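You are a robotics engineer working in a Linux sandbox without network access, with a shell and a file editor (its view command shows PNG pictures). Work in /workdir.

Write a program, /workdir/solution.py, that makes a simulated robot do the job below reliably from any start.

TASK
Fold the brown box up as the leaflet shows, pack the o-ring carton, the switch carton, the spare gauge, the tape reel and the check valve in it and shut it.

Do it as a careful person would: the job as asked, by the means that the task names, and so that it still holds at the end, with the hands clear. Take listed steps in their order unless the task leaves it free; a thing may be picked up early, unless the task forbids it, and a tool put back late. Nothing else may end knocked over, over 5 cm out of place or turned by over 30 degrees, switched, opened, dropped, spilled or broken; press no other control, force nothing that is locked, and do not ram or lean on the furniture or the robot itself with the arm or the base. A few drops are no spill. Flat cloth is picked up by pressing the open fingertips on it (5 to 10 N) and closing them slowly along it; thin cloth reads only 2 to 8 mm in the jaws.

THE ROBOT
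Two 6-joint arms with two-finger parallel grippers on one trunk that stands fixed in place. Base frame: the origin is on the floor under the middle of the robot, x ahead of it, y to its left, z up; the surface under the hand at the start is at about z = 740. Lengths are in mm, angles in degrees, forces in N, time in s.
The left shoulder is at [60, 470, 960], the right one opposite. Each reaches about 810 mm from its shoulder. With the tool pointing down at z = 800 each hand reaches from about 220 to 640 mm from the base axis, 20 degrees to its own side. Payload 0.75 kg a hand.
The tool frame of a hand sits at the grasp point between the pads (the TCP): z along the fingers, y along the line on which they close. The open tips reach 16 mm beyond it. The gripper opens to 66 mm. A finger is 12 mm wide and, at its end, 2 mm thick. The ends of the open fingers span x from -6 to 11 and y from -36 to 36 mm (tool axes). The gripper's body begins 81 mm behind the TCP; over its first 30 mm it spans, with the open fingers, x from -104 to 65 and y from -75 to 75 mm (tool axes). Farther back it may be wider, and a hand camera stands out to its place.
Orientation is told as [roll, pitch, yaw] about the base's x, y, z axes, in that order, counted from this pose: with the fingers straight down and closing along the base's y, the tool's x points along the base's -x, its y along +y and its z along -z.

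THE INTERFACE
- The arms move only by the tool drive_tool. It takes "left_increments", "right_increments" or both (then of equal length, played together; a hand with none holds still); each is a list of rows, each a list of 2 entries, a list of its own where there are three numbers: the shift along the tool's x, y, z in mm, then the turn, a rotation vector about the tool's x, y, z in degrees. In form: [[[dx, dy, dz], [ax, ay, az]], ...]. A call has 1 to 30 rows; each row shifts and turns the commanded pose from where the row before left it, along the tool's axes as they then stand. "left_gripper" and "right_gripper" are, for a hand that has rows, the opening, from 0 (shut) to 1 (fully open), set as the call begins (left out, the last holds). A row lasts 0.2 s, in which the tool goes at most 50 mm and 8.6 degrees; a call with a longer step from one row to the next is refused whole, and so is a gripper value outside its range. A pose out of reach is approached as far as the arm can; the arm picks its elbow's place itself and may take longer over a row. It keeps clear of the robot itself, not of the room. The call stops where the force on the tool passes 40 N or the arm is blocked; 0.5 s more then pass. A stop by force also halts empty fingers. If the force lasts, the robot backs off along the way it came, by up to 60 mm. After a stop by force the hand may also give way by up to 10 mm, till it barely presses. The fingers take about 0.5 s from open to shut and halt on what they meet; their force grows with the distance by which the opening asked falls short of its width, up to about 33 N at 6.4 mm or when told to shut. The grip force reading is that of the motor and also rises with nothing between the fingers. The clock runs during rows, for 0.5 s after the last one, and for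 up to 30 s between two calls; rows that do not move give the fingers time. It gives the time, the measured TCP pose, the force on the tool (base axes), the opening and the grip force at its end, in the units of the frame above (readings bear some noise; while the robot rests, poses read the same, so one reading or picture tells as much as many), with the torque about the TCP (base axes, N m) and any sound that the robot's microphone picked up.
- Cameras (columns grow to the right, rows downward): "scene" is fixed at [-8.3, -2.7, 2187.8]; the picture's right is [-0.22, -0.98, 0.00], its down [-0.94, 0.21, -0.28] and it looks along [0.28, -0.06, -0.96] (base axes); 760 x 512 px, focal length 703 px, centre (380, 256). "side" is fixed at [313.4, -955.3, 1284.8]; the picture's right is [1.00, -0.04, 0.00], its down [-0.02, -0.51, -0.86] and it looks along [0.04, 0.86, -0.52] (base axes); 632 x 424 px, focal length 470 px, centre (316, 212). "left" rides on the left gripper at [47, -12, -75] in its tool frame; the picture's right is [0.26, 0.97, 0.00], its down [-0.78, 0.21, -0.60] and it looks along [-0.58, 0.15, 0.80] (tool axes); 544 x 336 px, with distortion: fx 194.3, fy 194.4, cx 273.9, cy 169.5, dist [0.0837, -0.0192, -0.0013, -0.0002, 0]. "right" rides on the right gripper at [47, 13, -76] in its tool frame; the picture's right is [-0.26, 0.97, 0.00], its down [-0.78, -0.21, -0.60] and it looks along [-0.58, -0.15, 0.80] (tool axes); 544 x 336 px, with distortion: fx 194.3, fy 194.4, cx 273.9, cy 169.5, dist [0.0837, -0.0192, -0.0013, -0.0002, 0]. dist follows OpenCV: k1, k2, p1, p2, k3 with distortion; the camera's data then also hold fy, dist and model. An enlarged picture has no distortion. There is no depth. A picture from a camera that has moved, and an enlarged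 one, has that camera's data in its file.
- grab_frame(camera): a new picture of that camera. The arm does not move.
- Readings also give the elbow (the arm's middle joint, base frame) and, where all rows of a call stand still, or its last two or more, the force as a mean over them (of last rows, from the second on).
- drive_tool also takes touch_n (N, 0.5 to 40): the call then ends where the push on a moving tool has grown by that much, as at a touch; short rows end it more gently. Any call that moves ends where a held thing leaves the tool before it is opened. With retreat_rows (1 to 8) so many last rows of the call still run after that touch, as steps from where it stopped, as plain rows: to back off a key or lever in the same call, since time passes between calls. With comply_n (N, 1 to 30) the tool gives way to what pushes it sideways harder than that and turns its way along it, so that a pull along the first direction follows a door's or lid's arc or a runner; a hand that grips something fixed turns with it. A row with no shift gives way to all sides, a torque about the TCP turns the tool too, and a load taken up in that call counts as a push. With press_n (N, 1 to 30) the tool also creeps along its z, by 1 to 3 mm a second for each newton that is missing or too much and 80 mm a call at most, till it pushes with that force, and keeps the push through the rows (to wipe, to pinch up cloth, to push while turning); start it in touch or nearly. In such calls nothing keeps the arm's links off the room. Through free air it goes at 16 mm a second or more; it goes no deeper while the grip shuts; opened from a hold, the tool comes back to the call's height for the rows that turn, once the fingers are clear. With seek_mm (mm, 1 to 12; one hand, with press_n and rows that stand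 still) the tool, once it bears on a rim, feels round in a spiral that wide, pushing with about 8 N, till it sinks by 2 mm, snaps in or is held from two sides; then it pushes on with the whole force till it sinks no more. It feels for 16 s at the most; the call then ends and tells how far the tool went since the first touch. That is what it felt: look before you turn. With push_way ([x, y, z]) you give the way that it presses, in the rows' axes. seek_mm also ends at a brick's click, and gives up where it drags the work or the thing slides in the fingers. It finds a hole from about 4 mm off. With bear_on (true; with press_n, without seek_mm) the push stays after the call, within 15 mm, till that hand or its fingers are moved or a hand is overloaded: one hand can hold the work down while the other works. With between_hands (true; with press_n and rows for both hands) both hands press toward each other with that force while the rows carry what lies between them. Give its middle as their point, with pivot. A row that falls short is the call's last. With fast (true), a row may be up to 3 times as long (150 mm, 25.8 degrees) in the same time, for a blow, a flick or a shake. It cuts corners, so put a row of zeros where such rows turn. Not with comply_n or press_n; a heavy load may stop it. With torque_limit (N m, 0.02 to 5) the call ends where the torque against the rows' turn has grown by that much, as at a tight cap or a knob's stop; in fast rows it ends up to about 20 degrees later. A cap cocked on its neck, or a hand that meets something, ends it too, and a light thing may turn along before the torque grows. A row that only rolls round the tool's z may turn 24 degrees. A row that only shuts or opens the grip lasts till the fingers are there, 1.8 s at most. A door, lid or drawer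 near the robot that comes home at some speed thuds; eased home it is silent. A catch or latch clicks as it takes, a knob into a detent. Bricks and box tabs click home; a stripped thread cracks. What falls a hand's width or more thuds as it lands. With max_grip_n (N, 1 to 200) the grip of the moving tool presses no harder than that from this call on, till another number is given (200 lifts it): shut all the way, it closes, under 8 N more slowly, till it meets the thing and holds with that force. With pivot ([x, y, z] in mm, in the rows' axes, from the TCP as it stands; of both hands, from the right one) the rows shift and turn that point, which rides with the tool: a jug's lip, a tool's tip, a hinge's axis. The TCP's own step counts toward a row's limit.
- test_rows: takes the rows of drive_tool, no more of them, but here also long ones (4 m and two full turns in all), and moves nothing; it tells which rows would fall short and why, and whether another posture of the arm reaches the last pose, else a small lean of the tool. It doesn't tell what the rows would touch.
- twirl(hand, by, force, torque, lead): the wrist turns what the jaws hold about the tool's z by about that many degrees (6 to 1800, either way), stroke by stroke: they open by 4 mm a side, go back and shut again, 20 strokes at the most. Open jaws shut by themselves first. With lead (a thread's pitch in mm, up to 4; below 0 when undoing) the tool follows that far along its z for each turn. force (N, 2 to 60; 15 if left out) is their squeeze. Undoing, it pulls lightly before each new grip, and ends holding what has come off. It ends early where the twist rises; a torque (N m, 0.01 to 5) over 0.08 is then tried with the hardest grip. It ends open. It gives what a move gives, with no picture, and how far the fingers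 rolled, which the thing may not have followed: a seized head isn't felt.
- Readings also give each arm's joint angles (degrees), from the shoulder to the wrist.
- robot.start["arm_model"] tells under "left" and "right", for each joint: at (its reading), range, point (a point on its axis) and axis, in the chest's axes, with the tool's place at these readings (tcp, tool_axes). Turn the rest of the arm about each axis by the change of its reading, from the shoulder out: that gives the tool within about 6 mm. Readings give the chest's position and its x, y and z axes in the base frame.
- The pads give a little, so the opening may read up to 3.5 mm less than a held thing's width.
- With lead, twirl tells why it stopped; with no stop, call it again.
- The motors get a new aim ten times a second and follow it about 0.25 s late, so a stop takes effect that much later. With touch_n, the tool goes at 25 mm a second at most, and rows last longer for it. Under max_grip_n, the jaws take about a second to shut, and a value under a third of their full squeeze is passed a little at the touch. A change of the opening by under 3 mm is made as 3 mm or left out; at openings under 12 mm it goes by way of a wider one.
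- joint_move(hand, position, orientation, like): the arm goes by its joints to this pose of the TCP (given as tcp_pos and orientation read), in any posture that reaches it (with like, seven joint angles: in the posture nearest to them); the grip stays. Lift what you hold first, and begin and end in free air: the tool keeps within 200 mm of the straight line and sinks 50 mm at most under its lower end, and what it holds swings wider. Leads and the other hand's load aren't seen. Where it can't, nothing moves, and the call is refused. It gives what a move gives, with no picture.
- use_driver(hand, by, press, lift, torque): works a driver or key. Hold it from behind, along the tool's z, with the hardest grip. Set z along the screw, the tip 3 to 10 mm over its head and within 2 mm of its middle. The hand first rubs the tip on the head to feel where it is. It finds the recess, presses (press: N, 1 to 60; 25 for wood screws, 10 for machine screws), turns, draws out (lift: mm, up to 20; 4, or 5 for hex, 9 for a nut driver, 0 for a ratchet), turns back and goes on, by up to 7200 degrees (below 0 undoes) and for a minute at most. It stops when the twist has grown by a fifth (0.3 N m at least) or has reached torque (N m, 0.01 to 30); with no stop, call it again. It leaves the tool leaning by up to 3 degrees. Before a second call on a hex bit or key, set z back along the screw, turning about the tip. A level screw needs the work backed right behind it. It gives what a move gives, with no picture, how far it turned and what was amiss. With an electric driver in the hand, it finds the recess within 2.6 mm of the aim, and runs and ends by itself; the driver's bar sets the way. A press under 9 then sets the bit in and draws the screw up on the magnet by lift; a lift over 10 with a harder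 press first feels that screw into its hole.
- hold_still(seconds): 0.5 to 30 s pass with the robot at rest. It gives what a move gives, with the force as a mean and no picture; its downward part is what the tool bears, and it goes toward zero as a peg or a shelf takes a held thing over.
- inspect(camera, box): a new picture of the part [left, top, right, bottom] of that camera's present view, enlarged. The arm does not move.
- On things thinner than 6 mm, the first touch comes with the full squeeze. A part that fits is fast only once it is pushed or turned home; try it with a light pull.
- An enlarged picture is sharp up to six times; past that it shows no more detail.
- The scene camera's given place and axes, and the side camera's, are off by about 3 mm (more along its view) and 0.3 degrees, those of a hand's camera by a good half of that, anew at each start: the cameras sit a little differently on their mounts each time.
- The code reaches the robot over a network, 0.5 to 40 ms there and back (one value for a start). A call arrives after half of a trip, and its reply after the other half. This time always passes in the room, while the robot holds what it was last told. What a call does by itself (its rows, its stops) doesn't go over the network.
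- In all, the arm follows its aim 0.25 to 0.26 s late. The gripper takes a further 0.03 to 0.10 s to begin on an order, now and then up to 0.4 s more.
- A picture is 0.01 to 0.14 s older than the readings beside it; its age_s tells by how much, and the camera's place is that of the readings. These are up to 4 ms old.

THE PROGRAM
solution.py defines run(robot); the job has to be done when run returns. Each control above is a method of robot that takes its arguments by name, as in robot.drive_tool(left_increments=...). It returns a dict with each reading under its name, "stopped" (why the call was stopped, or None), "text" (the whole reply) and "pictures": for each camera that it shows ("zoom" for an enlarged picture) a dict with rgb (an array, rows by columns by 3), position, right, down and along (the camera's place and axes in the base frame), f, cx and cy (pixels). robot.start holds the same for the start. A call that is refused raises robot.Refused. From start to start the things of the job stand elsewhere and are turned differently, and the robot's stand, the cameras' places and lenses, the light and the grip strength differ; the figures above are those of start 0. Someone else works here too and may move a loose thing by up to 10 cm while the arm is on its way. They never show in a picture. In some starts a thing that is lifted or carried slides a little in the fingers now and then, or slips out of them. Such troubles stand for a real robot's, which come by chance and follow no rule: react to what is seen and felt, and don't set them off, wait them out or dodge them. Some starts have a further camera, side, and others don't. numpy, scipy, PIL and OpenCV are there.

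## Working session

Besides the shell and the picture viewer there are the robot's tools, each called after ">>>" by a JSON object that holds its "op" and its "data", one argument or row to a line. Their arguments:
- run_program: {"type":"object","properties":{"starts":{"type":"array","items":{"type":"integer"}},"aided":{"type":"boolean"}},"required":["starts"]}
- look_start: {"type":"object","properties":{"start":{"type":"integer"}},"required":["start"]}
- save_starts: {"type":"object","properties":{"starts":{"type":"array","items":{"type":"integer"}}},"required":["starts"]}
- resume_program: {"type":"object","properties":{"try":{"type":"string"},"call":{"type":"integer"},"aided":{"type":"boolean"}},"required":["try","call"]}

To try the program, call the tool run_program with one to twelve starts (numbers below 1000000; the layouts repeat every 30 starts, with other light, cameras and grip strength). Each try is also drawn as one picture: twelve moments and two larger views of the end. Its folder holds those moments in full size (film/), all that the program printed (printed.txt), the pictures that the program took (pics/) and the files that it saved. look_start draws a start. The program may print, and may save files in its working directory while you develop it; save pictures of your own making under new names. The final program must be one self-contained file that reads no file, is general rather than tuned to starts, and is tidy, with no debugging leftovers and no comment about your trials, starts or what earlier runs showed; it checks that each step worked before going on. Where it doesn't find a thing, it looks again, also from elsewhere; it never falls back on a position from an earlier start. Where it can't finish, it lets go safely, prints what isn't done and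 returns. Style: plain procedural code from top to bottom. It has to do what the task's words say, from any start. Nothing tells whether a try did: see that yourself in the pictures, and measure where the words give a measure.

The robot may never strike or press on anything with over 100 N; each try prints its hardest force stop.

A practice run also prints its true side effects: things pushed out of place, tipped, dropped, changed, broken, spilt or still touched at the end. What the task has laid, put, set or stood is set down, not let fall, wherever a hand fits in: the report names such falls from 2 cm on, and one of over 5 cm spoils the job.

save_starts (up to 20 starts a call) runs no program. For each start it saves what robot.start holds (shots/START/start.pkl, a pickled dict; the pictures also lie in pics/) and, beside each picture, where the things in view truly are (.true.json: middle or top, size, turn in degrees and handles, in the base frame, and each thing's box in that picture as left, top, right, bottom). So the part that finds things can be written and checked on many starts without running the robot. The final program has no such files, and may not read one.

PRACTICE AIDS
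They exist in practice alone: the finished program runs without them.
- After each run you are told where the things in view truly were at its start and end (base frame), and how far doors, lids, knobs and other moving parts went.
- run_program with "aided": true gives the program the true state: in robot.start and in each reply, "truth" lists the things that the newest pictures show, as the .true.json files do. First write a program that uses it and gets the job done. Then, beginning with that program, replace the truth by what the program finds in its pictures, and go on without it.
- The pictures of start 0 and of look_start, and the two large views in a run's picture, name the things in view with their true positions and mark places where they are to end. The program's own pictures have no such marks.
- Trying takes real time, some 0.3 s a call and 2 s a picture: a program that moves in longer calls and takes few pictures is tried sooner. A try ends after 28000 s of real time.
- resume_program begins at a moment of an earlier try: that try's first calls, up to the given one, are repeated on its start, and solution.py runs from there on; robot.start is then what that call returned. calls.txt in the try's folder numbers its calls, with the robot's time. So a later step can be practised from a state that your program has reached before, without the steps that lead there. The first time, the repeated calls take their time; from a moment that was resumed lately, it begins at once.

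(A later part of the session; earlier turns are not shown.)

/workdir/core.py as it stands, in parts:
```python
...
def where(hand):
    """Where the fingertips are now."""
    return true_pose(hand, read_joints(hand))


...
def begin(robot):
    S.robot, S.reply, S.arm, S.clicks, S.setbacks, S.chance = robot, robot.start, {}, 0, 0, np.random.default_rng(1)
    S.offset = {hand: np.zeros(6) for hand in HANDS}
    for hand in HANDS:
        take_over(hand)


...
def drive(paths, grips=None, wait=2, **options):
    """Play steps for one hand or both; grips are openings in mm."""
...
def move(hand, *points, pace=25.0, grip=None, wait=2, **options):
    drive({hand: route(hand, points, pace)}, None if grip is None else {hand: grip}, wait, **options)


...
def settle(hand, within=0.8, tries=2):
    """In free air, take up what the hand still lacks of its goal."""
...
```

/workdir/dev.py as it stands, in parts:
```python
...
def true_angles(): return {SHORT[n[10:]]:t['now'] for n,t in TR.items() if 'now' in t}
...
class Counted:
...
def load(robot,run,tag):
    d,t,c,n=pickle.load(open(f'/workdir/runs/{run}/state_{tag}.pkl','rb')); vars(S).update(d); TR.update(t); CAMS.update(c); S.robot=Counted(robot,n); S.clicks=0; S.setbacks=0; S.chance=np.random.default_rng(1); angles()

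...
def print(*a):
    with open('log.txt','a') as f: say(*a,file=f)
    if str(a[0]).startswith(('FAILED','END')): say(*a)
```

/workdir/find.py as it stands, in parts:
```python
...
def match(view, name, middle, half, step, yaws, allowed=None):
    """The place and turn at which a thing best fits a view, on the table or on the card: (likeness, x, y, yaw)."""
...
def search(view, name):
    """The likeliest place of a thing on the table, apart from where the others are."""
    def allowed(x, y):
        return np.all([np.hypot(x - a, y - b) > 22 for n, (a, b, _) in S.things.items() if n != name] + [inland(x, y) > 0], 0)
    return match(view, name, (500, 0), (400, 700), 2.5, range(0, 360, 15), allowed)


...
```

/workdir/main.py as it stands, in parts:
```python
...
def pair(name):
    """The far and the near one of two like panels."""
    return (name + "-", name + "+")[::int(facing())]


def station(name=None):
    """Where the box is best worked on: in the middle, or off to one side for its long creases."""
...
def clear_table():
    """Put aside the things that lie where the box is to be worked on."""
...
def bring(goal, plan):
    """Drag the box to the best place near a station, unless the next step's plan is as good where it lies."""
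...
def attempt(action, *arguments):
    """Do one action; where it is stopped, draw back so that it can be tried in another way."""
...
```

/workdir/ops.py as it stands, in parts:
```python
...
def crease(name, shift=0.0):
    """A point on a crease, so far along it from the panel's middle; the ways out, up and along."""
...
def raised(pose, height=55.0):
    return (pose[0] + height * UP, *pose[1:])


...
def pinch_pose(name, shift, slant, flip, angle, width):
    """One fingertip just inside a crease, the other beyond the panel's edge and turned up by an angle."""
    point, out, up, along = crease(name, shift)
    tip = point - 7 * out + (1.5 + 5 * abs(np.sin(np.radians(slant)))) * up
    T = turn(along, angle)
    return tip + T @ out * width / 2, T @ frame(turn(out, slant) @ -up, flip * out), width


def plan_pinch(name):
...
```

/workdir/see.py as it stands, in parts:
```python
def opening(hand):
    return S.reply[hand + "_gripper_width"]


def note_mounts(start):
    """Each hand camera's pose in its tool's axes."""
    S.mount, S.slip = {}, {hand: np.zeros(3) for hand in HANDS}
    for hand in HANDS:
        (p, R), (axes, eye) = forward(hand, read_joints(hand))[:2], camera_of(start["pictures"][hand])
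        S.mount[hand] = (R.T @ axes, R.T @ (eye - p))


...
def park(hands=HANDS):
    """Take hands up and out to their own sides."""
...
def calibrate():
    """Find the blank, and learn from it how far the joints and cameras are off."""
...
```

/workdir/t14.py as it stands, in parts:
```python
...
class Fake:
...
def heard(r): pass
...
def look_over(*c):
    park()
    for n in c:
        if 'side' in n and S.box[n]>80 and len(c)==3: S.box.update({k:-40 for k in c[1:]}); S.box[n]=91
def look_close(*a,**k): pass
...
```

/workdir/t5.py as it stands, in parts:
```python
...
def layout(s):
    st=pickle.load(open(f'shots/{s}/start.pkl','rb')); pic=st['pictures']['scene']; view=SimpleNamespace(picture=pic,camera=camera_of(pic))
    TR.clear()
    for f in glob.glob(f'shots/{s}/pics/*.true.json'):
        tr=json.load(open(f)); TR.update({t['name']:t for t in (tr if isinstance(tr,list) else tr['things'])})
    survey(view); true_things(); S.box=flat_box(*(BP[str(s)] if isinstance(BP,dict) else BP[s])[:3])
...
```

```bash
cd /workdir; cat > t16.py <<'E'
import re,glob,sys,collections
rows=[]
for f in sorted(glob.glob('runs/0[56]*_start*/log.txt')):
    L=open(f).read().split('\n'); cur=None
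    for l in L:
        if l.startswith('pinch '):
            m=re.match(r'pinch (\S+) (\S+) (\S+) (.*)',l); cur=dict(run=f[5:-8],name=m[1],hand=m[3],way=m[4])
        elif cur and l.startswith('shut'):
            cur['shut']=float(re.search(r' w (\S+)',l)[1]); cur['sF']=re.search(r'F \[(.*?)\]',l)[1].split()
        elif cur and l.startswith('rolled'):
            cur['w']=float(re.search(r' w (\S+)',l)[1]); m=re.match(r'rolled (\d+)(?: G(\d+))?',l)
            cur['P']=m and m[1]; cur['G']=m and m[2]; cur['far']=float(re.search(r'rot \[(.*?)\]',l)[1].split()[1])>0
            a=re.search(r'(?:[SW][+-]|flap|inner)=(\d+)',l); cur['a']=a and a[1]; rows.append(cur); cur=None
st=collections.defaultdict(lambda:[0,0])
for r in rows:
    k=(r['run'][:3],r['name'].rstrip('+-'),'far' if r['far'] else 'near',r['G'] if len(sys.argv)>1 else '')
    st[k][0]+=r['w']>34; st[k][1]+=1
for k in sorted(st,key=str): print(k,st[k])
E
python3 t16.py; python3 t16.py g | grep 063; grep -E "^(pinch|pressed|shut|rolled|drag|bend|FAILED|####|  !!)" runs/063_start17/log.txt | cut -c1-190 | head -30
```

```text
('061', 'inner', 'far', '') [9, 9]
('061', 'side', 'far', '') [8, 14]
('061', 'side', 'near', '') [12, 30]
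('062', 'inner', 'far', '') [1, 1]
('063', 'flap', 'far', '') [5, 7]
('063', 'flap', 'near', '') [0, 1]
('063', 'inner', 'far', '') [11, 11]
('063', 'inner', 'near', '') [0, 2]
('063', 'side', 'far', '') [11, 22]
('063', 'side', 'near', '') [11, 40]
('063', 'wing', 'far', '') [5, 86]
('063', 'wing', 'near', '') [9, 14]
('063', 'flap', 'far', '12') [1, 2]
('063', 'flap', 'far', '15') [3, 4]
('063', 'flap', 'far', '9') [1, 1]
('063', 'flap', 'near', '9') [0, 1]
('063', 'inner', 'far', '12') [6, 6]
('063', 'inner', 'far', '15') [3, 3]
('063', 'inner', 'far', '9') [2, 2]
('063', 'inner', 'near', '9') [0, 2]
('063', 'side', 'far', '12') [3, 4]
('063', 'side', 'far', '15') [4, 10]
('063', 'side', 'far', '9') [4, 8]
('063', 'side', 'near', '12') [3, 12]
('063', 'side', 'near', '15') [1, 11]
('063', 'side', 'near', '9') [7, 17]
('063', 'wing', 'far', '12') [3, 31]
('063', 'wing', 'far', '15') [2, 29]
('063', 'wing', 'far', '9') [0, 26]
('063', 'wing', 'near', '12') [2, 4]
('063', 'wing', 'near', '15') [1, 1]
('063', 'wing', 'near', '9') [6, 9]
#### done finding the blank t=76 real 103 
drag [427.9  90.  180. ] {'left': ('left', 0, -110, 0, 15, -90), 'right': ('right', 0, 265, 0, 15, -90)}
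pinch side+ 0.06 left [35, 0, -1]
pressed l d [-1.4  0.2  0.9] rot [-0.5  1.   1.3] F [-2.7  4.2 18.6] w 65.4 0.0 |  box [ 437.  100.  741. -180.]
shut 18 l d [-0.   0.3  0.8] rot [-0.6  1.   1.3] F [-2.2  4.  22. ] w 58.6 10.8 |  box [ 437.   99.  741. -179.]
rolled 17 G9 l d [ 6.5  5.2 -8.8] rot [ 0.8 -2.7 -0.7] F [-2.8  1.4  4.3] w 24.4 0.1 |  box [ 433.  103.  741. -180.]
pinch side+ 0.02 left [0, 0, 1]
pressed l d [-1.6 -0.6 -0.2] rot [-0.2  1.   1.2] F [-2.1  4.4 18. ] w 66.0 0.1 | 
shut 17 l d [-0.4 -0.5 -0.1] rot [-0.4  1.1  1.4] F [-1.8  4.5 20.3] w 58.8 11.0 | 
rolled 19 G12 l d [ 7.6  2.9 -9.9] rot [ 1.1 -3.2 -1.1] F [-2.4  0.4  7.8] w 24.2 0.0 |  box [ 430.  107.  741. -180.]
pinch side+ 0.0 left [0, 0, 1]
pressed l d [-1.2  0.2 -0.6] rot [-0.4  0.9  1.3] F [-1.6  3.5 16.9] w 66.0 0.0 | 
shut 18 l d [-0.6  0.2 -0.6] rot [-0.5  0.8  1.3] F [-1.4  3.4 17.9] w 59.2 11.1 | 
rolled 23 G12 l d [  7.7   0.4 -10.2] rot [ 1.2 -4.8 -1.7] F [-2.6 -2.  13.5] w 25.4 0.0 |  box [ 428.  107.  741. -180.]
pinch side+ 0.0 left [0, 0, 1]
pressed l d [-2.6 -0.3 -0.7] rot [0.1 1.  1.2] F [-1.6  3.6 17.9] w 65.8 0.2 |  box [429. 108. 741. 180.]
shut 19 l d [-1.7 -0.3 -0.8] rot [-0.3  0.9  1.1] F [-1.1  3.5 18.6] w 57.8 10.5 |  box [428. 108. 741. 180.]
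rolled 22 G15 l d [  7.1   2.8 -10.2] rot [ 1.5 -4.5 -1.9] F [-2.  -1.6 10.5] w 24.0 0.0 |  box [427. 112. 741. 180.]
pinch side+ 0.0 left [0, 0, -1]
pressed l d [-0.6 -1.6  0.6] rot [-0.5  0.7  1.1] F [-1.9  5.1 21. ] w 65.6 0.0 |  box [429. 113. 741. 179.]
shut 16 l d [-0.5 -2.   0.8] rot [-0.7  0.7  1.3] F [-2.3  4.9 19.9] w 59.4 11.1 |  box [428. 113. 741. 179.]
rolled 18 G15 l d [ 7.8  2.5 -9.2] rot [ 0.9 -3.4 -1.2] F [-1.6  0.5  7. ] w 24.0 0.0 |  box [425. 117. 741. 179.]
pinch side+ 0.0 left [0, 0, -1]
pressed l d [-1.7 -1.2  0.7] rot [-0.7  0.9  0.8] F [-2.8  5.1 20. ] w 65.6 0.2 |  box [426. 116. 741. 179.]
shut 16 l d [-0.9 -1.2  0.4] rot [-0.6  0.8  0.9] F [-1.7  4.2 19.5] w 58.8 10.7 |  box [425. 116. 741. 179.]
rolled 18 G12 l d [ 5.7  2.6 -9.2] rot [ 0.6 -2.7 -1.3] F [-2.4  0.2  6.3] w 25.4 0.0 |  box [422. 120. 741. 179.]
pinch side+ 0.0 left [0, 0, -1]
pressed l d [-1.1  0.6  0.5] rot [-0.4  0.7  1. ] F [-1.4  3.6 18.9] w 66.0 0.0 |  box [423. 120. 741. 179.]
shut 18 l d [-0.6  0.2  0.7] rot [-0.6  0.7  1.2] F [-2.3  5.5 22. ] w 59.2 10.6 |  box [422. 119. 741. 179.]
rolled 18 G9 l d [ 6.8  4.8 -9.4] rot [ 0.5 -3.  -1.1] F [-2.   1.   5.8] w 24.4 0.1 |  box [419. 124. 741. 179.]
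```

```bash
cd /workdir; for s in 0 6 10 14 15; do echo "=== $s"; awk '/done locking/{f=1} /done creasing/{f=0} f' runs/063_start$s/log.txt | grep -E "^(pinch wing|shut|rolled|FAILED|  !!)" | cut -c1-170 | head -18; done
```

```text
=== 0
pinch wing+ 0.0 right [10, 0, 1]
shut 17 r d [-0.   0.8 -0.5] rot [-0.   0.  -0.2] F [-3.  -4.  20.6] w 51.9 9.9 | 
rolled 17 G9 r d [ 7.2 -2.9 -7.8] rot [-1.  -3.6  1.8] F [-1.7  1.6  9.5] w 25.5 0.1 | W+=3 box [400.  81. 742. 179.]
pinch wing+ 0.01 right [10, 0, 1]
shut 17 r d [ 0.9  0.9 -0.5] rot [0.1 0.1 0. ] F [-4.2 -4.4 21.4] w 52.8 9.9 | 
rolled 17 G9 r d [-0.5  1.  -1.7] rot [-0.5 -2.3  2.7] F [-8.2  0.1 18.1] w 44.4 6.3 | W+=54 box [ 397.   84.  742. -179.]
pinch wing- 1.39 right [45, 0, -1]
shut 26 r d [-0.6 -2.   0.1] rot [-0.8 -0.5  0.7] F [-0.4  0.7 19.8] w 51.3 9.3 | 
rolled 28 G12 r d [-11.6  -5.3  -7.8] rot [ 4.2  3.9 -4.9] F [-3.8 -3.1 21.3] w 24.9 0.1 |  box [ 405.   86.  742. -180.]
pinch wing- 1.2 right [45, 0, -1]
shut 24 r d [-0.3 -2.3  0.4] rot [-1.  -0.8  0.7] F [ 1.   1.2 19.1] w 51.0 9.2 | 
rolled 27 G15 r d [-7.7 -4.5 -7.7] rot [ 4.   3.5 -4.7] F [-2.5 -2.7 21.5] w 22.8 0.0 |  box [ 406.   87.  742. -180.]
pinch wing- 1.28 right [45, 0, -1]
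shut 23 r d [-0.  -1.7  0.1] rot [-1.  -0.3  0.7] F [-1.4  0.1 18.7] w 50.1 8.8 |  box [ 406.   88.  742. -180.]
rolled 27 G9 r d [-8.1 -4.5 -7.2] rot [ 3.7  3.3 -4.9] F [-5.1 -3.4 22.2] w 24.0 0.0 |  box [408.  89. 742. 180.]
pinch wing- 1.25 right [45, 0, -1]
shut 26 r d [-0.3 -1.5  0.3] rot [-1.3 -0.4  0.6] F [-0.1  0.4 20.8] w 49.5 9.1 | 
rolled 27 G15 r d [-7.  -4.  -6.7] rot [ 3.8  3.2 -4.7] F [-6.3 -4.3 23.3] w 24.0 0.0 |  box [411.  91. 742. 179.]
=== 6
pinch wing+ 0.03 right [-20, 0, -1]
shut 20 r d [-0.9 -0.5  0.3] rot [-0.1  0.4 -0.2] F [-3.4 -3.2 21.6] w 49.7 9.9 |  box [460. 103. 742. 179.]
rolled 20 G9 r d [ 0.1 -1.4  0.1] rot [-1.4 -3.   3.4] F [-8.9 -3.5 21.6] w 45.1 7.6 | W+=50 box [ 455.  106.  742. -178.]
pinch wing- 1.49 right [45, 0, -1]
shut 26 r d [-0.7  0.3 -0.2] rot [-0.7 -0.4  0.2] F [ 2.7  2.4 17.5] w 50.9 9.5 | 
rolled 28 G15 r d [-11.5  -3.5  -8.3] rot [ 3.5  3.7 -4.9] F [-6.2 -4.7 20.9] w 22.9 0.0 | W-=3 box [419. 115. 742. 179.]
pinch wing- 1.14 right [45, 0, -1]
shut 27 r d [-1.4 -2.3 -0.4] rot [-1.  -0.3  0.3] F [ 3.9  3.  15.8] w 52.0 10.2 | 
rolled 28 G15 r d [-9.1 -7.1 -8.2] rot [ 3.5  3.5 -5.4] F [-2.1 -2.4 18.8] w 25.6 0.0 | W-=6 box [426. 119. 742. 175.]
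pinch wing- 0.6 right [45, 0, -1]
shut 24 r d [-1.2  0.5 -0.3] rot [-0.4 -0.6  0.5] F [ 4.3  3.7 16.6] w 51.1 9.7 | W-=8
rolled 28 G15 r d [-3.5 -5.  -2.4] rot [ 4.6  3.4 -4.9] F [ 0.7 -2.4 27.8] w 41.5 13.8 | W-=52 box [436. 122. 742. 170.]
shut 16 r d [-0.4 -0.1  0.2] rot [-0.4  0.3  0.4] F [-3.4 -1.8 19. ] w 51.6 9.6 | 
rolled 18 G12 r d [-3.5  6.7 -8.5] rot [ 3.2  0.5 -1.9] F [ 1.2 -1.7  8.5] w 23.1 0.0 | flap=4 box [379.  22. 741. 180.]
shut 16 r d [-0.4  0.4 -0. ] rot [-0.3  0.3  0.6] F [-4.5 -1.2 20.6] w 51.5 9.8 | 
rolled 17 G15 r d [-0.9 -5.6 -1.1] rot [ 1.2  0.3 -3. ] F [-3.8 -9.  18.4] w 41.6 14.8 | flap=52 box [379.  23. 741. 180.]
=== 10
pinch wing+ 0.01 right [10, 0, 1]
shut 18 r d [-0.5 -1.2 -0.5] rot [-0.3  0.5 -0.2] F [-2.7 -2.7 19.6] w 50.2 11.7 | 
rolled 20 G9 r d [ 6.7 -2.4 -7.2] rot [-1.2 -4.8  2.8] F [-1.9  3.5 13.5] w 25.4 0.0 | W+=5 box [ 410.  120.  742. -179.]
pinch wing+ 0.01 right [10, 0, -1]
shut 24 r d [-0.6  1.5 -0.6] rot [0.1 0.3 0.2] F [-0.9 -0.  19.2] w 51.2 11.1 |  box [ 410.  120.  742. -178.]
rolled 26 G9 r d [ 0.4 -0.3 -1.6] rot [-1.7 -6.1  5.9] F [-11.7  -2.5  30. ] w 46.5 7.6 | W+=54 box [ 406.  123.  742. -177.]
pinch wing- 1.3 right [45, 0, -1]
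shut 27 r d [ 0.3 -0.9 -0.2] rot [-0.6 -0.4  0.3] F [ 3.9  3.7 18.2] w 50.2 11.4 | 
rolled 28 G9 r d [-11.1  -4.2  -8.3] rot [ 4.2  4.1 -4.3] F [-1.6 -1.4 18.4] w 22.8 0.0 |  box [409. 116. 742. 180.]
pinch wing- 1.05 right [45, 0, -1]
shut 27 r d [0.2 0.2 0. ] rot [-0.5 -0.7  0.3] F [ 5.7  4.5 15.3] w 48.5 11.2 |  box [409. 115. 742. 180.]
rolled 28 G15 r d [-9.8 -2.9 -7.8] rot [ 3.5  3.5 -4.9] F [-7.1 -5.3 24.4] w 22.8 0.1 |  box [412. 116. 742. 178.]
pinch wing- 0.85 right [45, 0, -1]
shut 27 r d [-0.9  0.6  0. ] rot [-0.4 -0.9  0.3] F [ 6.1  5.2 17.6] w 50.2 11.2 | W-=2 box [412. 118. 742. 178.]
rolled 28 G15 r d [-13.9  -3.3  -8.9] rot [ 3.4  3.8 -4.8] F [-6.9 -4.5 26. ] w 22.1 0.0 |  box [415. 118. 742. 176.]
pinch wing- 0.65 right [45, 0, -1]
shut 22 r d [-0.6 -2.8 -0.2] rot [-1.  -0.3  0.4] F [ 1.6  0.7 14.9] w 53.1 11.4 |  box [417. 119. 742. 176.]
rolled 28 G15 r d [-11.2  -4.  -10.1] rot [ 4.   3.9 -5.2] F [-4.5 -4.  26.3] w 22.4 0.0 |  box [420. 120. 742. 176.]
=== 14
pinch wing+ 0.01 right [10, 0, 1]
shut 17 r d [-1.4 -0.2  0.2] rot [-0.1  0.2  0. ] F [-4.  -3.1 18.9] w 50.2 8.8 |  box [415. 116. 742. 180.]
rolled 20 G12 r d [-1.7 -1.2 -0.7] rot [-1.6 -3.6  3.8] F [-9.6 -3.2 22.9] w 44.1 9.6 | W+=48 box [ 410.  119.  742. -178.]
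pinch wing- 1.04 right [45, 0, -1]
shut 26 r d [ 1.1 -1.   0.5] rot [-0.8 -1.1  0.2] F [ 4.3  4.  17.6] w 49.4 9.5 | 
rolled 28 G15 r d [-9.2 -5.5 -6.9] rot [ 3.8  3.8 -4.7] F [-2.4 -2.7 23.6] w 25.8 0.0 | W-=1 box [408. 107. 742. 179.]
pinch wing- 0.83 right [45, 0, -1]
shut 27 r d [0.4 0.3 0.5] rot [-0.8 -1.1  0.8] F [ 2.6  2.5 20.7] w 50.2 8.8 | 
rolled 28 G9 r d [-11.9  -3.3  -8.3] rot [ 3.8  4.  -4.8] F [-6.8 -4.9 26.7] w 22.9 0.0 | W-=3 box [414. 109. 742. 176.]
pinch wing- 0.65 right [45, 0, -1]
shut 26 r d [0.1 0.1 0.4] rot [-0.8 -0.9  0.8] F [ 3.6  3.7 18.8] w 51.0 9.5 | 
rolled 28 G9 r d [-11.5  -2.9  -8.5] rot [ 4.   3.9 -4.9] F [-4.8 -3.4 25.8] w 22.9 0.0 | W-=8 box [420. 112. 742. 174.]
pinch wing- 0.53 right [45, 0, -1]
shut 25 r d [0.3 0.1 0.4] rot [-0.2 -1.1  0.7] F [ 3.5  3.8 18.4] w 50.8 9.7 | 
rolled 28 G12 r d [ 0.1 -5.4 -1.1] rot [ 5.5  3.1 -5.4] F [ 8.7  1.6 23.2] w 43.0 9.0 | W-=54 box [429. 116. 742. 172.]
shut 18 r d [ 1.  -0.7 -0.2] rot [-0.  -0.1  0.6] F [-4.5 -1.9 21. ] w 51.4 9.3 |  box [384.  18. 742. 179.]
rolled 18 G15 r d [-0.3 -5.3 -1.5] rot [ 2.2  0.5 -3.4] F [-2.7 -9.4 19.7] w 41.8 14.4 | flap=48 box [387.  20. 742. 178.]
=== 15
pinch wing+ 0.1 right [-45, 0, -1]
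shut 18 r d [-1.4 -0.6 -0.9] rot [ 0.1  0.5 -0.1] F [-3.4 -3.1 20.1] w 51.4 9.0 |  box [462. 116. 742. 179.]
rolled 21 G12 r d [ 9.4 -2.2 -8.7] rot [-1.3 -4.9  2.1] F [-1.4  3.4 12.6] w 24.1 0.1 | W+=10 box [ 457.  117.  742. -180.]
pinch wing+ 0.13 right [-45, 0, -1]
shut 19 r d [-0.5 -0.6 -1.1] rot [-0.   0.4 -0.2] F [-2.9 -3.2 19.6] w 50.8 9.7 | 
rolled 20 G9 r d [ 1.7 -0.9 -1.7] rot [-1.5 -3.4  3.1] F [-8.6 -2.7 21.9] w 45.3 6.5 | W+=62 box [ 454.  120.  742. -178.]
pinch wing- 2.06 right [45, 0, -1]
shut 25 r d [-1.5 -0.4  0.1] rot [ 0.1 -0.2  0.1] F [ 2.   1.5 18.6] w 52.0 9.3 | 
rolled 28 G9 r d [-14.8  -3.6  -7.9] rot [ 4.8  5.  -4.6] F [ 0.9  0.1 16. ] w 24.8 0.0 | BE-=94 W-=3 box [419. 114. 742. 178.]
pinch wing- 1.42 right [45, 0, -1]
shut 25 r d [-0.3 -1.5 -0.3] rot [-0.1 -0.2 -0. ] F [ 3.2  2.4 17.9] w 50.5 9.4 |  box [419. 114. 742. 178.]
rolled 28 G9 r d [-11.4  -3.2  -7.6] rot [ 4.7  4.4 -5.4] F [-2.8 -2.1 21.4] w 24.7 0.1 | W-=9 box [426. 117. 742. 176.]
pinch wing- 1.15 right [45, 0, -1]
shut 27 r d [-0.2 -2.3 -0.4] rot [-0.7  0.   0.2] F [-0.7 -1.2 22.9] w 50.0 9.0 | 
rolled 24 G12 r d [-1.5 -4.9 -0.9] rot [ 4.8  2.6 -5.3] F [ 3.7 -0.6 20.6] w 41.3 9.5 | W-=56 box [432. 121. 742. 173.]
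shut 16 r d [0.  0.1 0.3] rot [-0.3 -0.   0.4] F [-4.9 -2.6 22.3] w 50.7 9.1 | 
rolled 16 G9 r d [-1.1 -2.4 -0.2] rot [ 1.   0.3 -2.2] F [-2.7 -7.1 18.3] w 42.7 6.6 | flap=50 box [382.  24. 741. 179.]
```

```bash
cd /workdir; cat > t16.py <<'E'
import re,glob,sys,collections,numpy as np
rows=[]
vec=lambda k,l:np.array(re.search(k+r' \[(.*?)\]',l)[1].split(),float)
for f in sorted(glob.glob('runs/%s_start*/log.txt'%sys.argv[1])):
    L=open(f).read().split('\n'); cur=None
    for l in L:
        if l.startswith('pinch '):
            m=re.match(r'pinch (\S+) (\S+) (\S+) (.*)',l); cur=dict(run=f[5:-8],name=m[1],hand=m[3],way=m[4])
        elif cur and l.startswith('pressed'): cur['prot']=vec('rot',l); cur['pF']=vec('F',l)
        elif cur and l.startswith('shut'):
            cur['shut']=float(re.search(r' w (\S+)',l)[1]); cur['F']=vec('F',l); cur['rot']=vec('rot',l); cur['d']=vec(' d',l)
        elif cur and l.startswith('rolled'):
            cur['w']=float(re.search(r' w (\S+)',l)[1]); m=re.match(r'rolled (\d+)(?: G(\d+))?',l)
            cur['P']=m and m[1]; cur['G']=m and m[2]; r=vec('rot',l); ax=0 if cur['name'] in('inner','flap') else 1
            cur['e']=-np.sign(r[ax])*cur['rot'][ax]; cur['pe']=-np.sign(r[ax])*cur['prot'][ax]; cur['kind']=cur['name'].rstrip('+-')+(' far' if r[1]>0 else ' near')*ax
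            a=re.search(r'(?:[SW][+-]|flap|inner)=(\d+)',l); cur['a']=a and a[1]; rows.append(cur); cur=None
for kind in sorted({r['kind'] for r in rows}):
    print(kind)
    for ok in (1,0):
        print('  ','ok  ' if ok else 'fail',' '.join('%+.1f/%s'%(r['e'],r['a'] or '-') for r in sorted(rows,key=lambda r:r['e']) if r['kind']==kind and (r['w']>34)==ok))
E
python3 t16.py '06[13]'
```

```text
flap
   ok   +0.0/48 +0.2/51 +0.3/50 +0.3/52 +0.4/55
   fail +0.4/4 +0.5/5 +0.5/4
inner
   ok   -0.1/33 +0.1/35 +0.1/37 +0.1/34 +0.1/39 +0.2/39 +0.2/38 +0.2/39 +0.2/41 +0.2/39 +0.2/40 +0.3/40 +0.3/37 +0.3/40 +0.3/38 +0.3/38 +0.4/38 +0.4/35 +0.5/37 +0.6/58
   fail -0.3/97 +0.2/98
side far
   ok   -0.2/46 -0.1/44 +0.0/56 -0.0/45 +0.1/51 +0.1/50 +0.1/52 +0.2/54 +0.2/50 +0.2/48 +0.2/51 +0.3/52 +0.3/50 +0.3/55 +0.4/54 +0.6/54 +0.6/57 +0.7/53 +0.8/54
   fail -0.2/6 +0.0/5 +0.0/8 +0.0/7 +0.2/4 +0.2/3 +0.2/4 +0.3/10 +0.3/8 +0.3/7 +0.4/- +0.4/8 +0.4/6 +0.5/5 +0.6/7 +1.0/6 +1.2/-
side near
   ok   -0.1/65 -0.0/67 +0.1/60 +0.1/52 +0.1/58 +0.1/58 +0.2/50 +0.2/57 +0.2/55 +0.3/67 +0.3/48 +0.3/58 +0.3/54 +0.3/61 +0.3/49 +0.3/50 +0.3/67 +0.4/47 +0.5/56 +0.5/61 +0.6/57 +0.6/47 +0.7/58
   fail -0.2/16 -0.1/100 -0.1/- -0.0/8 +0.1/- +0.1/13 +0.1/6 +0.1/7 +0.1/7 +0.1/17 +0.2/15 +0.2/7 +0.2/103 +0.3/6 +0.4/9 +0.4/- +0.4/- +0.4/10 +0.4/6 +0.4/10 +0.5/8 +0.5/7 +0.5/2 +0.6/- +0.6/- +0.6/- +0.6/9 +0.6/- +0.6/- +0.6/- +0.7/- +0.7/- +0.7/- +0.7/- +0.7/- +0.7/- +0.7/- +0.8/- +0.8/- +0.8/- +0.8/- +0.8/- +0.9/- +1.0/- +1.0/- +1.1/- +1.1/-
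wing far
   ok   -0.0/56 +0.6/52 +0.7/56 +0.7/48 +1.1/54
   fail +0.2/4 +0.2/3 +0.2/9 +0.3/- +0.3/- +0.3/- +0.3/- +0.3/6 +0.4/- +0.4/- +0.4/3 +0.5/- +0.5/- +0.5/- +0.6/2 +0.6/- +0.6/- +0.6/- +0.7/- +0.7/- +0.7/- +0.7/11 +0.7/- +0.7/- +0.7/- +0.7/- +0.7/- +0.8/- +0.8/- +0.8/- +0.8/- +0.8/- +0.8/- +0.8/1 +0.8/- +0.9/- +0.9/8 +0.9/0 +0.9/- +0.9/- +0.9/- +0.9/- +0.9/- +1.0/- +1.0/4 +1.0/- +1.0/- +1.0/- +1.0/- +1.0/0 +1.0/0 +1.1/- +1.1/1 +1.1/3 +1.1/- +1.1/- +1.1/- +1.1/- +1.1/- +1.1/- +1.1/- +1.2/- +1.2/- +1.2/- +1.2/0 +1.3/- +1.3/- +1.3/- +1.3/- +1.3/- +1.3/- +1.3/- +1.3/- +1.3/- +1.3/- +1.4/- +1.4/0 +1.4/- +1.4/- +1.4/- +1.6/-
wing near
   ok   +0.0/45 -0.0/71 +0.1/54 +0.1/47 +0.2/55 +0.2/48 +0.3/54 +0.4/62 +0.4/50
   fail +0.0/3 +0.2/3 +0.2/18 +0.5/5 +0.5/10
```

```bash
cd /workdir
cat > lab.py <<'E'
def lab_pinch(name,P,G,rows,a,slow,bias):
    cost,(hand,*way)=plan_pinch(name)
    W=WIDTH[name]; span=min(66,W+a+6); flat=-np.degrees(3/(W+a))
    point,out,up,along=crease(name)
    def at(angle,width,push):
        p,R,_=pinch_pose(name,*way,angle,width); return p-(a-7)*crease(name)[1],R,-push*UP
    def rolled():
        y=where(hand)[1][:,1]; o=crease(name)[1]; y=y*np.sign(y@o); return np.degrees(np.arcsin(y[2]))
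    def state(tag):
        th=true_angles().get(name,0); ph=rolled(); w=opening(hand); d=np.radians(th-ph); f=np.radians(ph)
        ae=(w-W*np.cos(d)+1.5*np.sin(f))/np.cos(f)
        p,R=where(hand); point,out,up,along=crease(name); tip=p-R[:,1]*np.sign(R[:,1]@out)*w/2
        return '%s ph%.1f th%.1f w%.1f g%.1f a%.1f ov%.1f tip(%.1f,%.1f) F%s'%(tag,ph,th,w,S.reply[hand+'_grasp_force'],ae,W*np.sin(d)-ae*np.sin(f)-1.5*np.cos(f),(tip-point)@out,tip[2]-TABLE,np.round(S.reply[hand+'_contact_force']).astype(int))
    go({hand:(*raised(at(flat,span,0),30)[:2],span)})
    look_close(hand,low=name)
    move(hand,raised(at(flat,span,0),6),pace=8); settle(hand)
    th0=true_angles().get(name,0); cmd=flat-bias; es=[]
    move(hand,at(cmd,span,0),at(cmd,span,P),pace=4)
    for _ in range(3):
        e=rolled()-flat; es.append(e)
        if e<0.45: break
        cmd-=e; move(hand,at(cmd,span,P))
    move(hand,grip=25,wait=5,max_grip_n=min(G,11)); width=opening(hand); e=rolled()-flat
    print('   ',state('shut'))
    if width>W-6:
        def step(angle): return at(angle,width-angle/12,P*(1-0.3*(max(0,angle)/46)**3))
        if slow:
            for x in (0,5,10,15,20,25,30,35,40,46):
                drive({hand:[step(x)]},wait=0,max_grip_n=G); print('   ',state('r%d'%x))
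                if opening(hand)<W-12: break
        else:
            try: drive({hand:[step(x) for x in np.linspace(cmd,46,rows+1)[1:]]},wait=1,max_grip_n=G)
            except Trouble as t: print('early',t)
            print('   ',state('end'))
    ok=opening(hand)>W-12; w=opening(hand)
    p=S.arm[hand].goal[0]
    move(hand,(p+3*UP,None,REST),grip=min(66,opening(hand)+10),pace=6,wait=1)
    move(hand,raised(at(15,66,0),12),raised(at(5,66,0),60),grip=66,pace=12,wait=0)
    th=true_angles().get(name,0)
    print('LAB',name,'near' if name[-1] in '+-' and name==pair(name[:-1])[1] else 'far',dict(P=P,G=G,rows=rows,a=a,slow=slow,bias=bias,th0=round(th0,1),es=[round(float(x),1) for x in es],e=round(float(e),1),w0=round(width-W-a,1),ok=int(ok),w=round(w-W,1),th=round(th,1)))
    S.box[name]=th
    return ok
def lab(robot):
    import traceback
    S.reply=robot.start; note_mounts(robot.start); heard(robot.start); begin(Counted(robot))
    rng=np.random.default_rng(int(abs(robot.start['left_tcp_pos'][0])*10))
    try:
        calibrate(); clear_table()
        for name in (pair('wing')[1],pair('side')[1],pair('wing')[0],pair('side')[0],'flap'):
            for k in range(3):
                if S.reply['time_s']>620: return
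                bring(station(name),lambda:plan_pinch(name))
                par=(int(rng.choice([18,26])),int(rng.choice([8,12,17])),int(rng.choice([7,7,16])),7 if 'side' in name else int(rng.choice([7,13])),int(rng.random()<.2),.6)
                ok=attempt(lab_pinch,name,*par); look_over()
                if ok: break
    except Exception as e: print(traceback.format_exc(limit=-3)); print('FAILED',e)
E
cat solution.py; cat t14.py | head -50
```

```text
for f in ('core','box','plan','see','find','ops','pack','lid','main','dev'): exec(open(f'/workdir/{f}.py').read())
def run(robot):
    play(robot)
exec(open('/workdir/t5.py').read().split("if __name__")[0])
import sys
class Fake:
    Refused=KeyError
    def __init__(s,start):
        s.start=start; s.r={k:v for k,v in start.items() if k not in('pictures','truth')}; s.r['text']=''; s.r['stopped']=None; s.cmd={}; s.t=0; s.minw=0
    def put(s,h,p,R):
        s.cmd[h]=(p,R); q=inverse(h,p+R@TIP,R)[0]; p,R=forward(h,q+sag_and_play(q)[0])[:2]
        s.r[h+'_tcp_pos']=p-R@TIP; s.r[h+'_orientation']=Rotation.from_matrix(R@DOWN).as_euler('xyz',degrees=True); s.r[h+'_contact_force']=[0,0,20]
    def joint_move(s,hand,position,orientation):
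        s.put(hand,np.array(position),Rotation.from_euler('xyz',orientation,degrees=True).as_matrix()@DOWN); s.r['time_s']+=.8; return dict(s.r)
    def drive_tool(s,**a):
        for h in HANDS:
            if h+'_increments' in a:
                p,R=s.cmd[h]; rows=a[h+'_increments']; assert 0<len(rows)<=30
                for d,w in rows:
                    if np.linalg.norm(d)>50 or np.linalg.norm(w)>8.6: say('LONG ROW',h,np.linalg.norm(d),np.linalg.norm(w),sys._getframe(2).f_code.co_name,sys._getframe(3).f_code.co_name)
                    p=p+R@d; R=R@turn(w,1)
                s.put(h,p,R); n=len(rows)
            if h+'_gripper' in a:
                assert h+'_increments' in a and 0<=a[h+'_gripper']<=1, a[h+'_gripper']
                fn=[sys._getframe(k).f_code.co_name for k in (1,2,3)]
                s.r[h+'_gripper_width']=max(66*a[h+'_gripper'],55 if 'pinch' in fn else THINGS[sys._getframe(3).f_locals['name']][0][1] if fn[2]=='carry' else 8 if 'seat_tabs' in fn else 0)
        s.r['time_s']+=.5+.2*n; return dict(s.r,text='heard: click, click' if 'seat_tabs' in [sys._getframe(k).f_code.co_name for k in (1,2,3)] else '')
def heard(r): pass
def show(*a): pass
def snap(*a,**k): pass
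def angles(): return ''
def note(*a):
    if a[0].split()[0] not in ('lack','seen'): say('   ',*[str(x).replace('np.float64','')[:60] for x in a[:5]])
def look_over(*c):
    park()
    for n in c:
        if 'side' in n and S.box[n]>80 and len(c)==3: S.box.update({k:-40 for k in c[1:]}); S.box[n]=91
def look_close(*a,**k): pass
def find_things(): park()
def hand_view(h): return None
def refine(v,name,found,half): return (.9,*found[1:])
for st in map(int,sys.argv[1:]):
    layout(st); start=pickle.load(open(f'shots/{st}/start.pkl','rb')); begin(Fake(start)); park(); say('=====',st)
    for what,step in STEPS[1:]:
        t0=time.time(); step(); say('##',what,round(S.reply['time_s']),'cpu',round(time.time()-t0))
```

```bash
cd /workdir; sed -i 's/rng.choice(\[7,7,16\])/rng.choice([4,8,16])/; s/,wait=1,max_grip_n=G)$/,wait=1,max_grip_n=G,fast=rows<16)/' lab.py; grep -n "fast=" lab.py | cut -c1-200
cat > solution.py <<'E'
for f in ('core','box','plan','see','find','ops','pack','lid','main','dev','lab'): exec(open(f'/workdir/{f}.py').read())
def run(robot):
    lab(robot)
E
cat > t17.py <<'E'
import sys
src=open('/workdir/t14.py').read().split("for st in map")[0].replace("55 if 'pinch' in fn","52 if 'lab_pinch' in fn")
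exec(src); exec(open('/workdir/lab.py').read()); print=say
layout(2); start=pickle.load(open('shots/2/start.pkl','rb')); begin(Fake(start)); park()
for name,slow,rows in (('wing+',0,16),('side-',1,8),('flap',0,4)):
    bring(station(name),lambda:plan_pinch(name)); lab_pinch(name,26,12,rows,7,slow,.6); S.box[name]=0
E
python3 t17.py 2>&1 | tail -30 | cut -c1-200
```

```text
32:            try: drive({hand:[step(x) for x in np.linspace(cmd,46,rows+1)[1:]]},wait=1,max_grip_n=G,fast=rows<16)
    carry o-ring carton 0.27 left (0, 0, 0, 0)
    carry check valve 0.31 right (0, 0, 0, 0)
    carry tape reel 0.56 left (0, 0, 0, 0)
    carry switch carton 0.73 right (0, 0, 0, 0)
    drag [408.  90. 180.] {'left': ('left', 0, -110, 0, 15, 0), 'right': ('right', 0, 
    shut ph-3.7 th0.0 w52.0 g0.0 a7.5 ov1.8 tip(16.2,-22.6) F[ 0  0 20]
    end ph41.0 th0.0 w52.0 g0.0 a25.7 ov-47.1 tip(-20.6,-37.9) F[ 0  0 20]
LAB wing+ near {'P': 26, 'G': 12, 'rows': 16, 'a': 7, 'slow': 0, 'bias': 0.6, 'th0': 0, 'es': [3.1, -0.3], 'e': -0.3, 'w0': 0.5, 'ok': 1, 'w': 7.5, 'th': 0}
    shut ph-8.7 th0.0 w52.0 g0.0 a-0.5 ov6.4 tip(-25.5,-51.9) F[ 0  0 20]
    r0 ph-4.6 th0.0 w52.0 g0.0 a-0.9 ov2.7 tip(-32.3,-35.3) F[ 0  0 20]
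    r5 ph-0.8 th0.0 w52.0 g0.0 a-0.9 ov-0.8 tip(-37.8,-35.5) F[ 0  0 20]
    r10 ph3.2 th0.0 w52.0 g0.0 a-0.7 ov-4.4 tip(-42.7,-36.2) F[ 0  0 20]
    r15 ph7.4 th0.0 w52.0 g0.0 a-0.3 ov-8.3 tip(-46.5,-37.4) F[ 0  0 20]
    r20 ph11.9 th0.0 w52.0 g0.0 a0.6 ov-12.5 tip(-48.8,-38.6) F[ 0  0 20]
    r25 ph16.9 th0.0 w52.0 g0.0 a1.9 ov-17.3 tip(-49.1,-39.5) F[ 0  0 20]
    r30 ph22.2 th0.0 w52.0 g0.0 a3.9 ov-22.9 tip(-47.5,-39.7) F[ 0  0 20]
    r35 ph27.7 th0.0 w52.0 g0.0 a6.6 ov-29.0 tip(-44.9,-39.0) F[ 0  0 20]
    r40 ph32.9 th0.0 w52.0 g0.0 a10.0 ov-35.4 tip(-42.7,-38.0) F[ 0  0 20]
    r46 ph39.0 th0.0 w52.0 g0.0 a15.2 ov-44.0 tip(-40.4,-36.3) F[ 0  0 20]
LAB side- far {'P': 26, 'G': 12, 'rows': 8, 'a': 7, 'slow': 1, 'bias': 0.6, 'th0': 0, 'es': [-5.8], 'e': -5.8, 'w0': -7.9, 'ok': 1, 'w': -0.9, 'th': 0}
    drag [372.  10. 180.] {'left': ('left', 0, -110, 0, 15, 0), 'right': ('right', 0, 
    shut ph-3.5 th0.0 w52.0 g0.0 a7.5 ov1.7 tip(8.4,-17.9) F[ 0  0 20]
LONG ROW right 18.108994683258604 11.422770379647373 lab_pinch <module>
LONG ROW right 15.234426816716313 10.36109014589918 lab_pinch <module>
LONG ROW right 13.371160193002863 10.717812131192979 lab_pinch <module>
LONG ROW right 6.3123462355344815 12.34725873149298 lab_pinch <module>
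    end ph41.5 th0.0 w52.0 g0.0 a26.3 ov-48.0 tip(-22.5,-28.6) F[ 0  0 20]
LAB flap far {'P': 26, 'G': 12, 'rows': 4, 'a': 7, 'slow': 0, 'bias': 0.6, 'th0': 0.0, 'es': [1.9, -0.2], 'e': -0.2, 'w0': 0.5, 'ok': 1, 'w': 7.5, 'th': 0.0}
```

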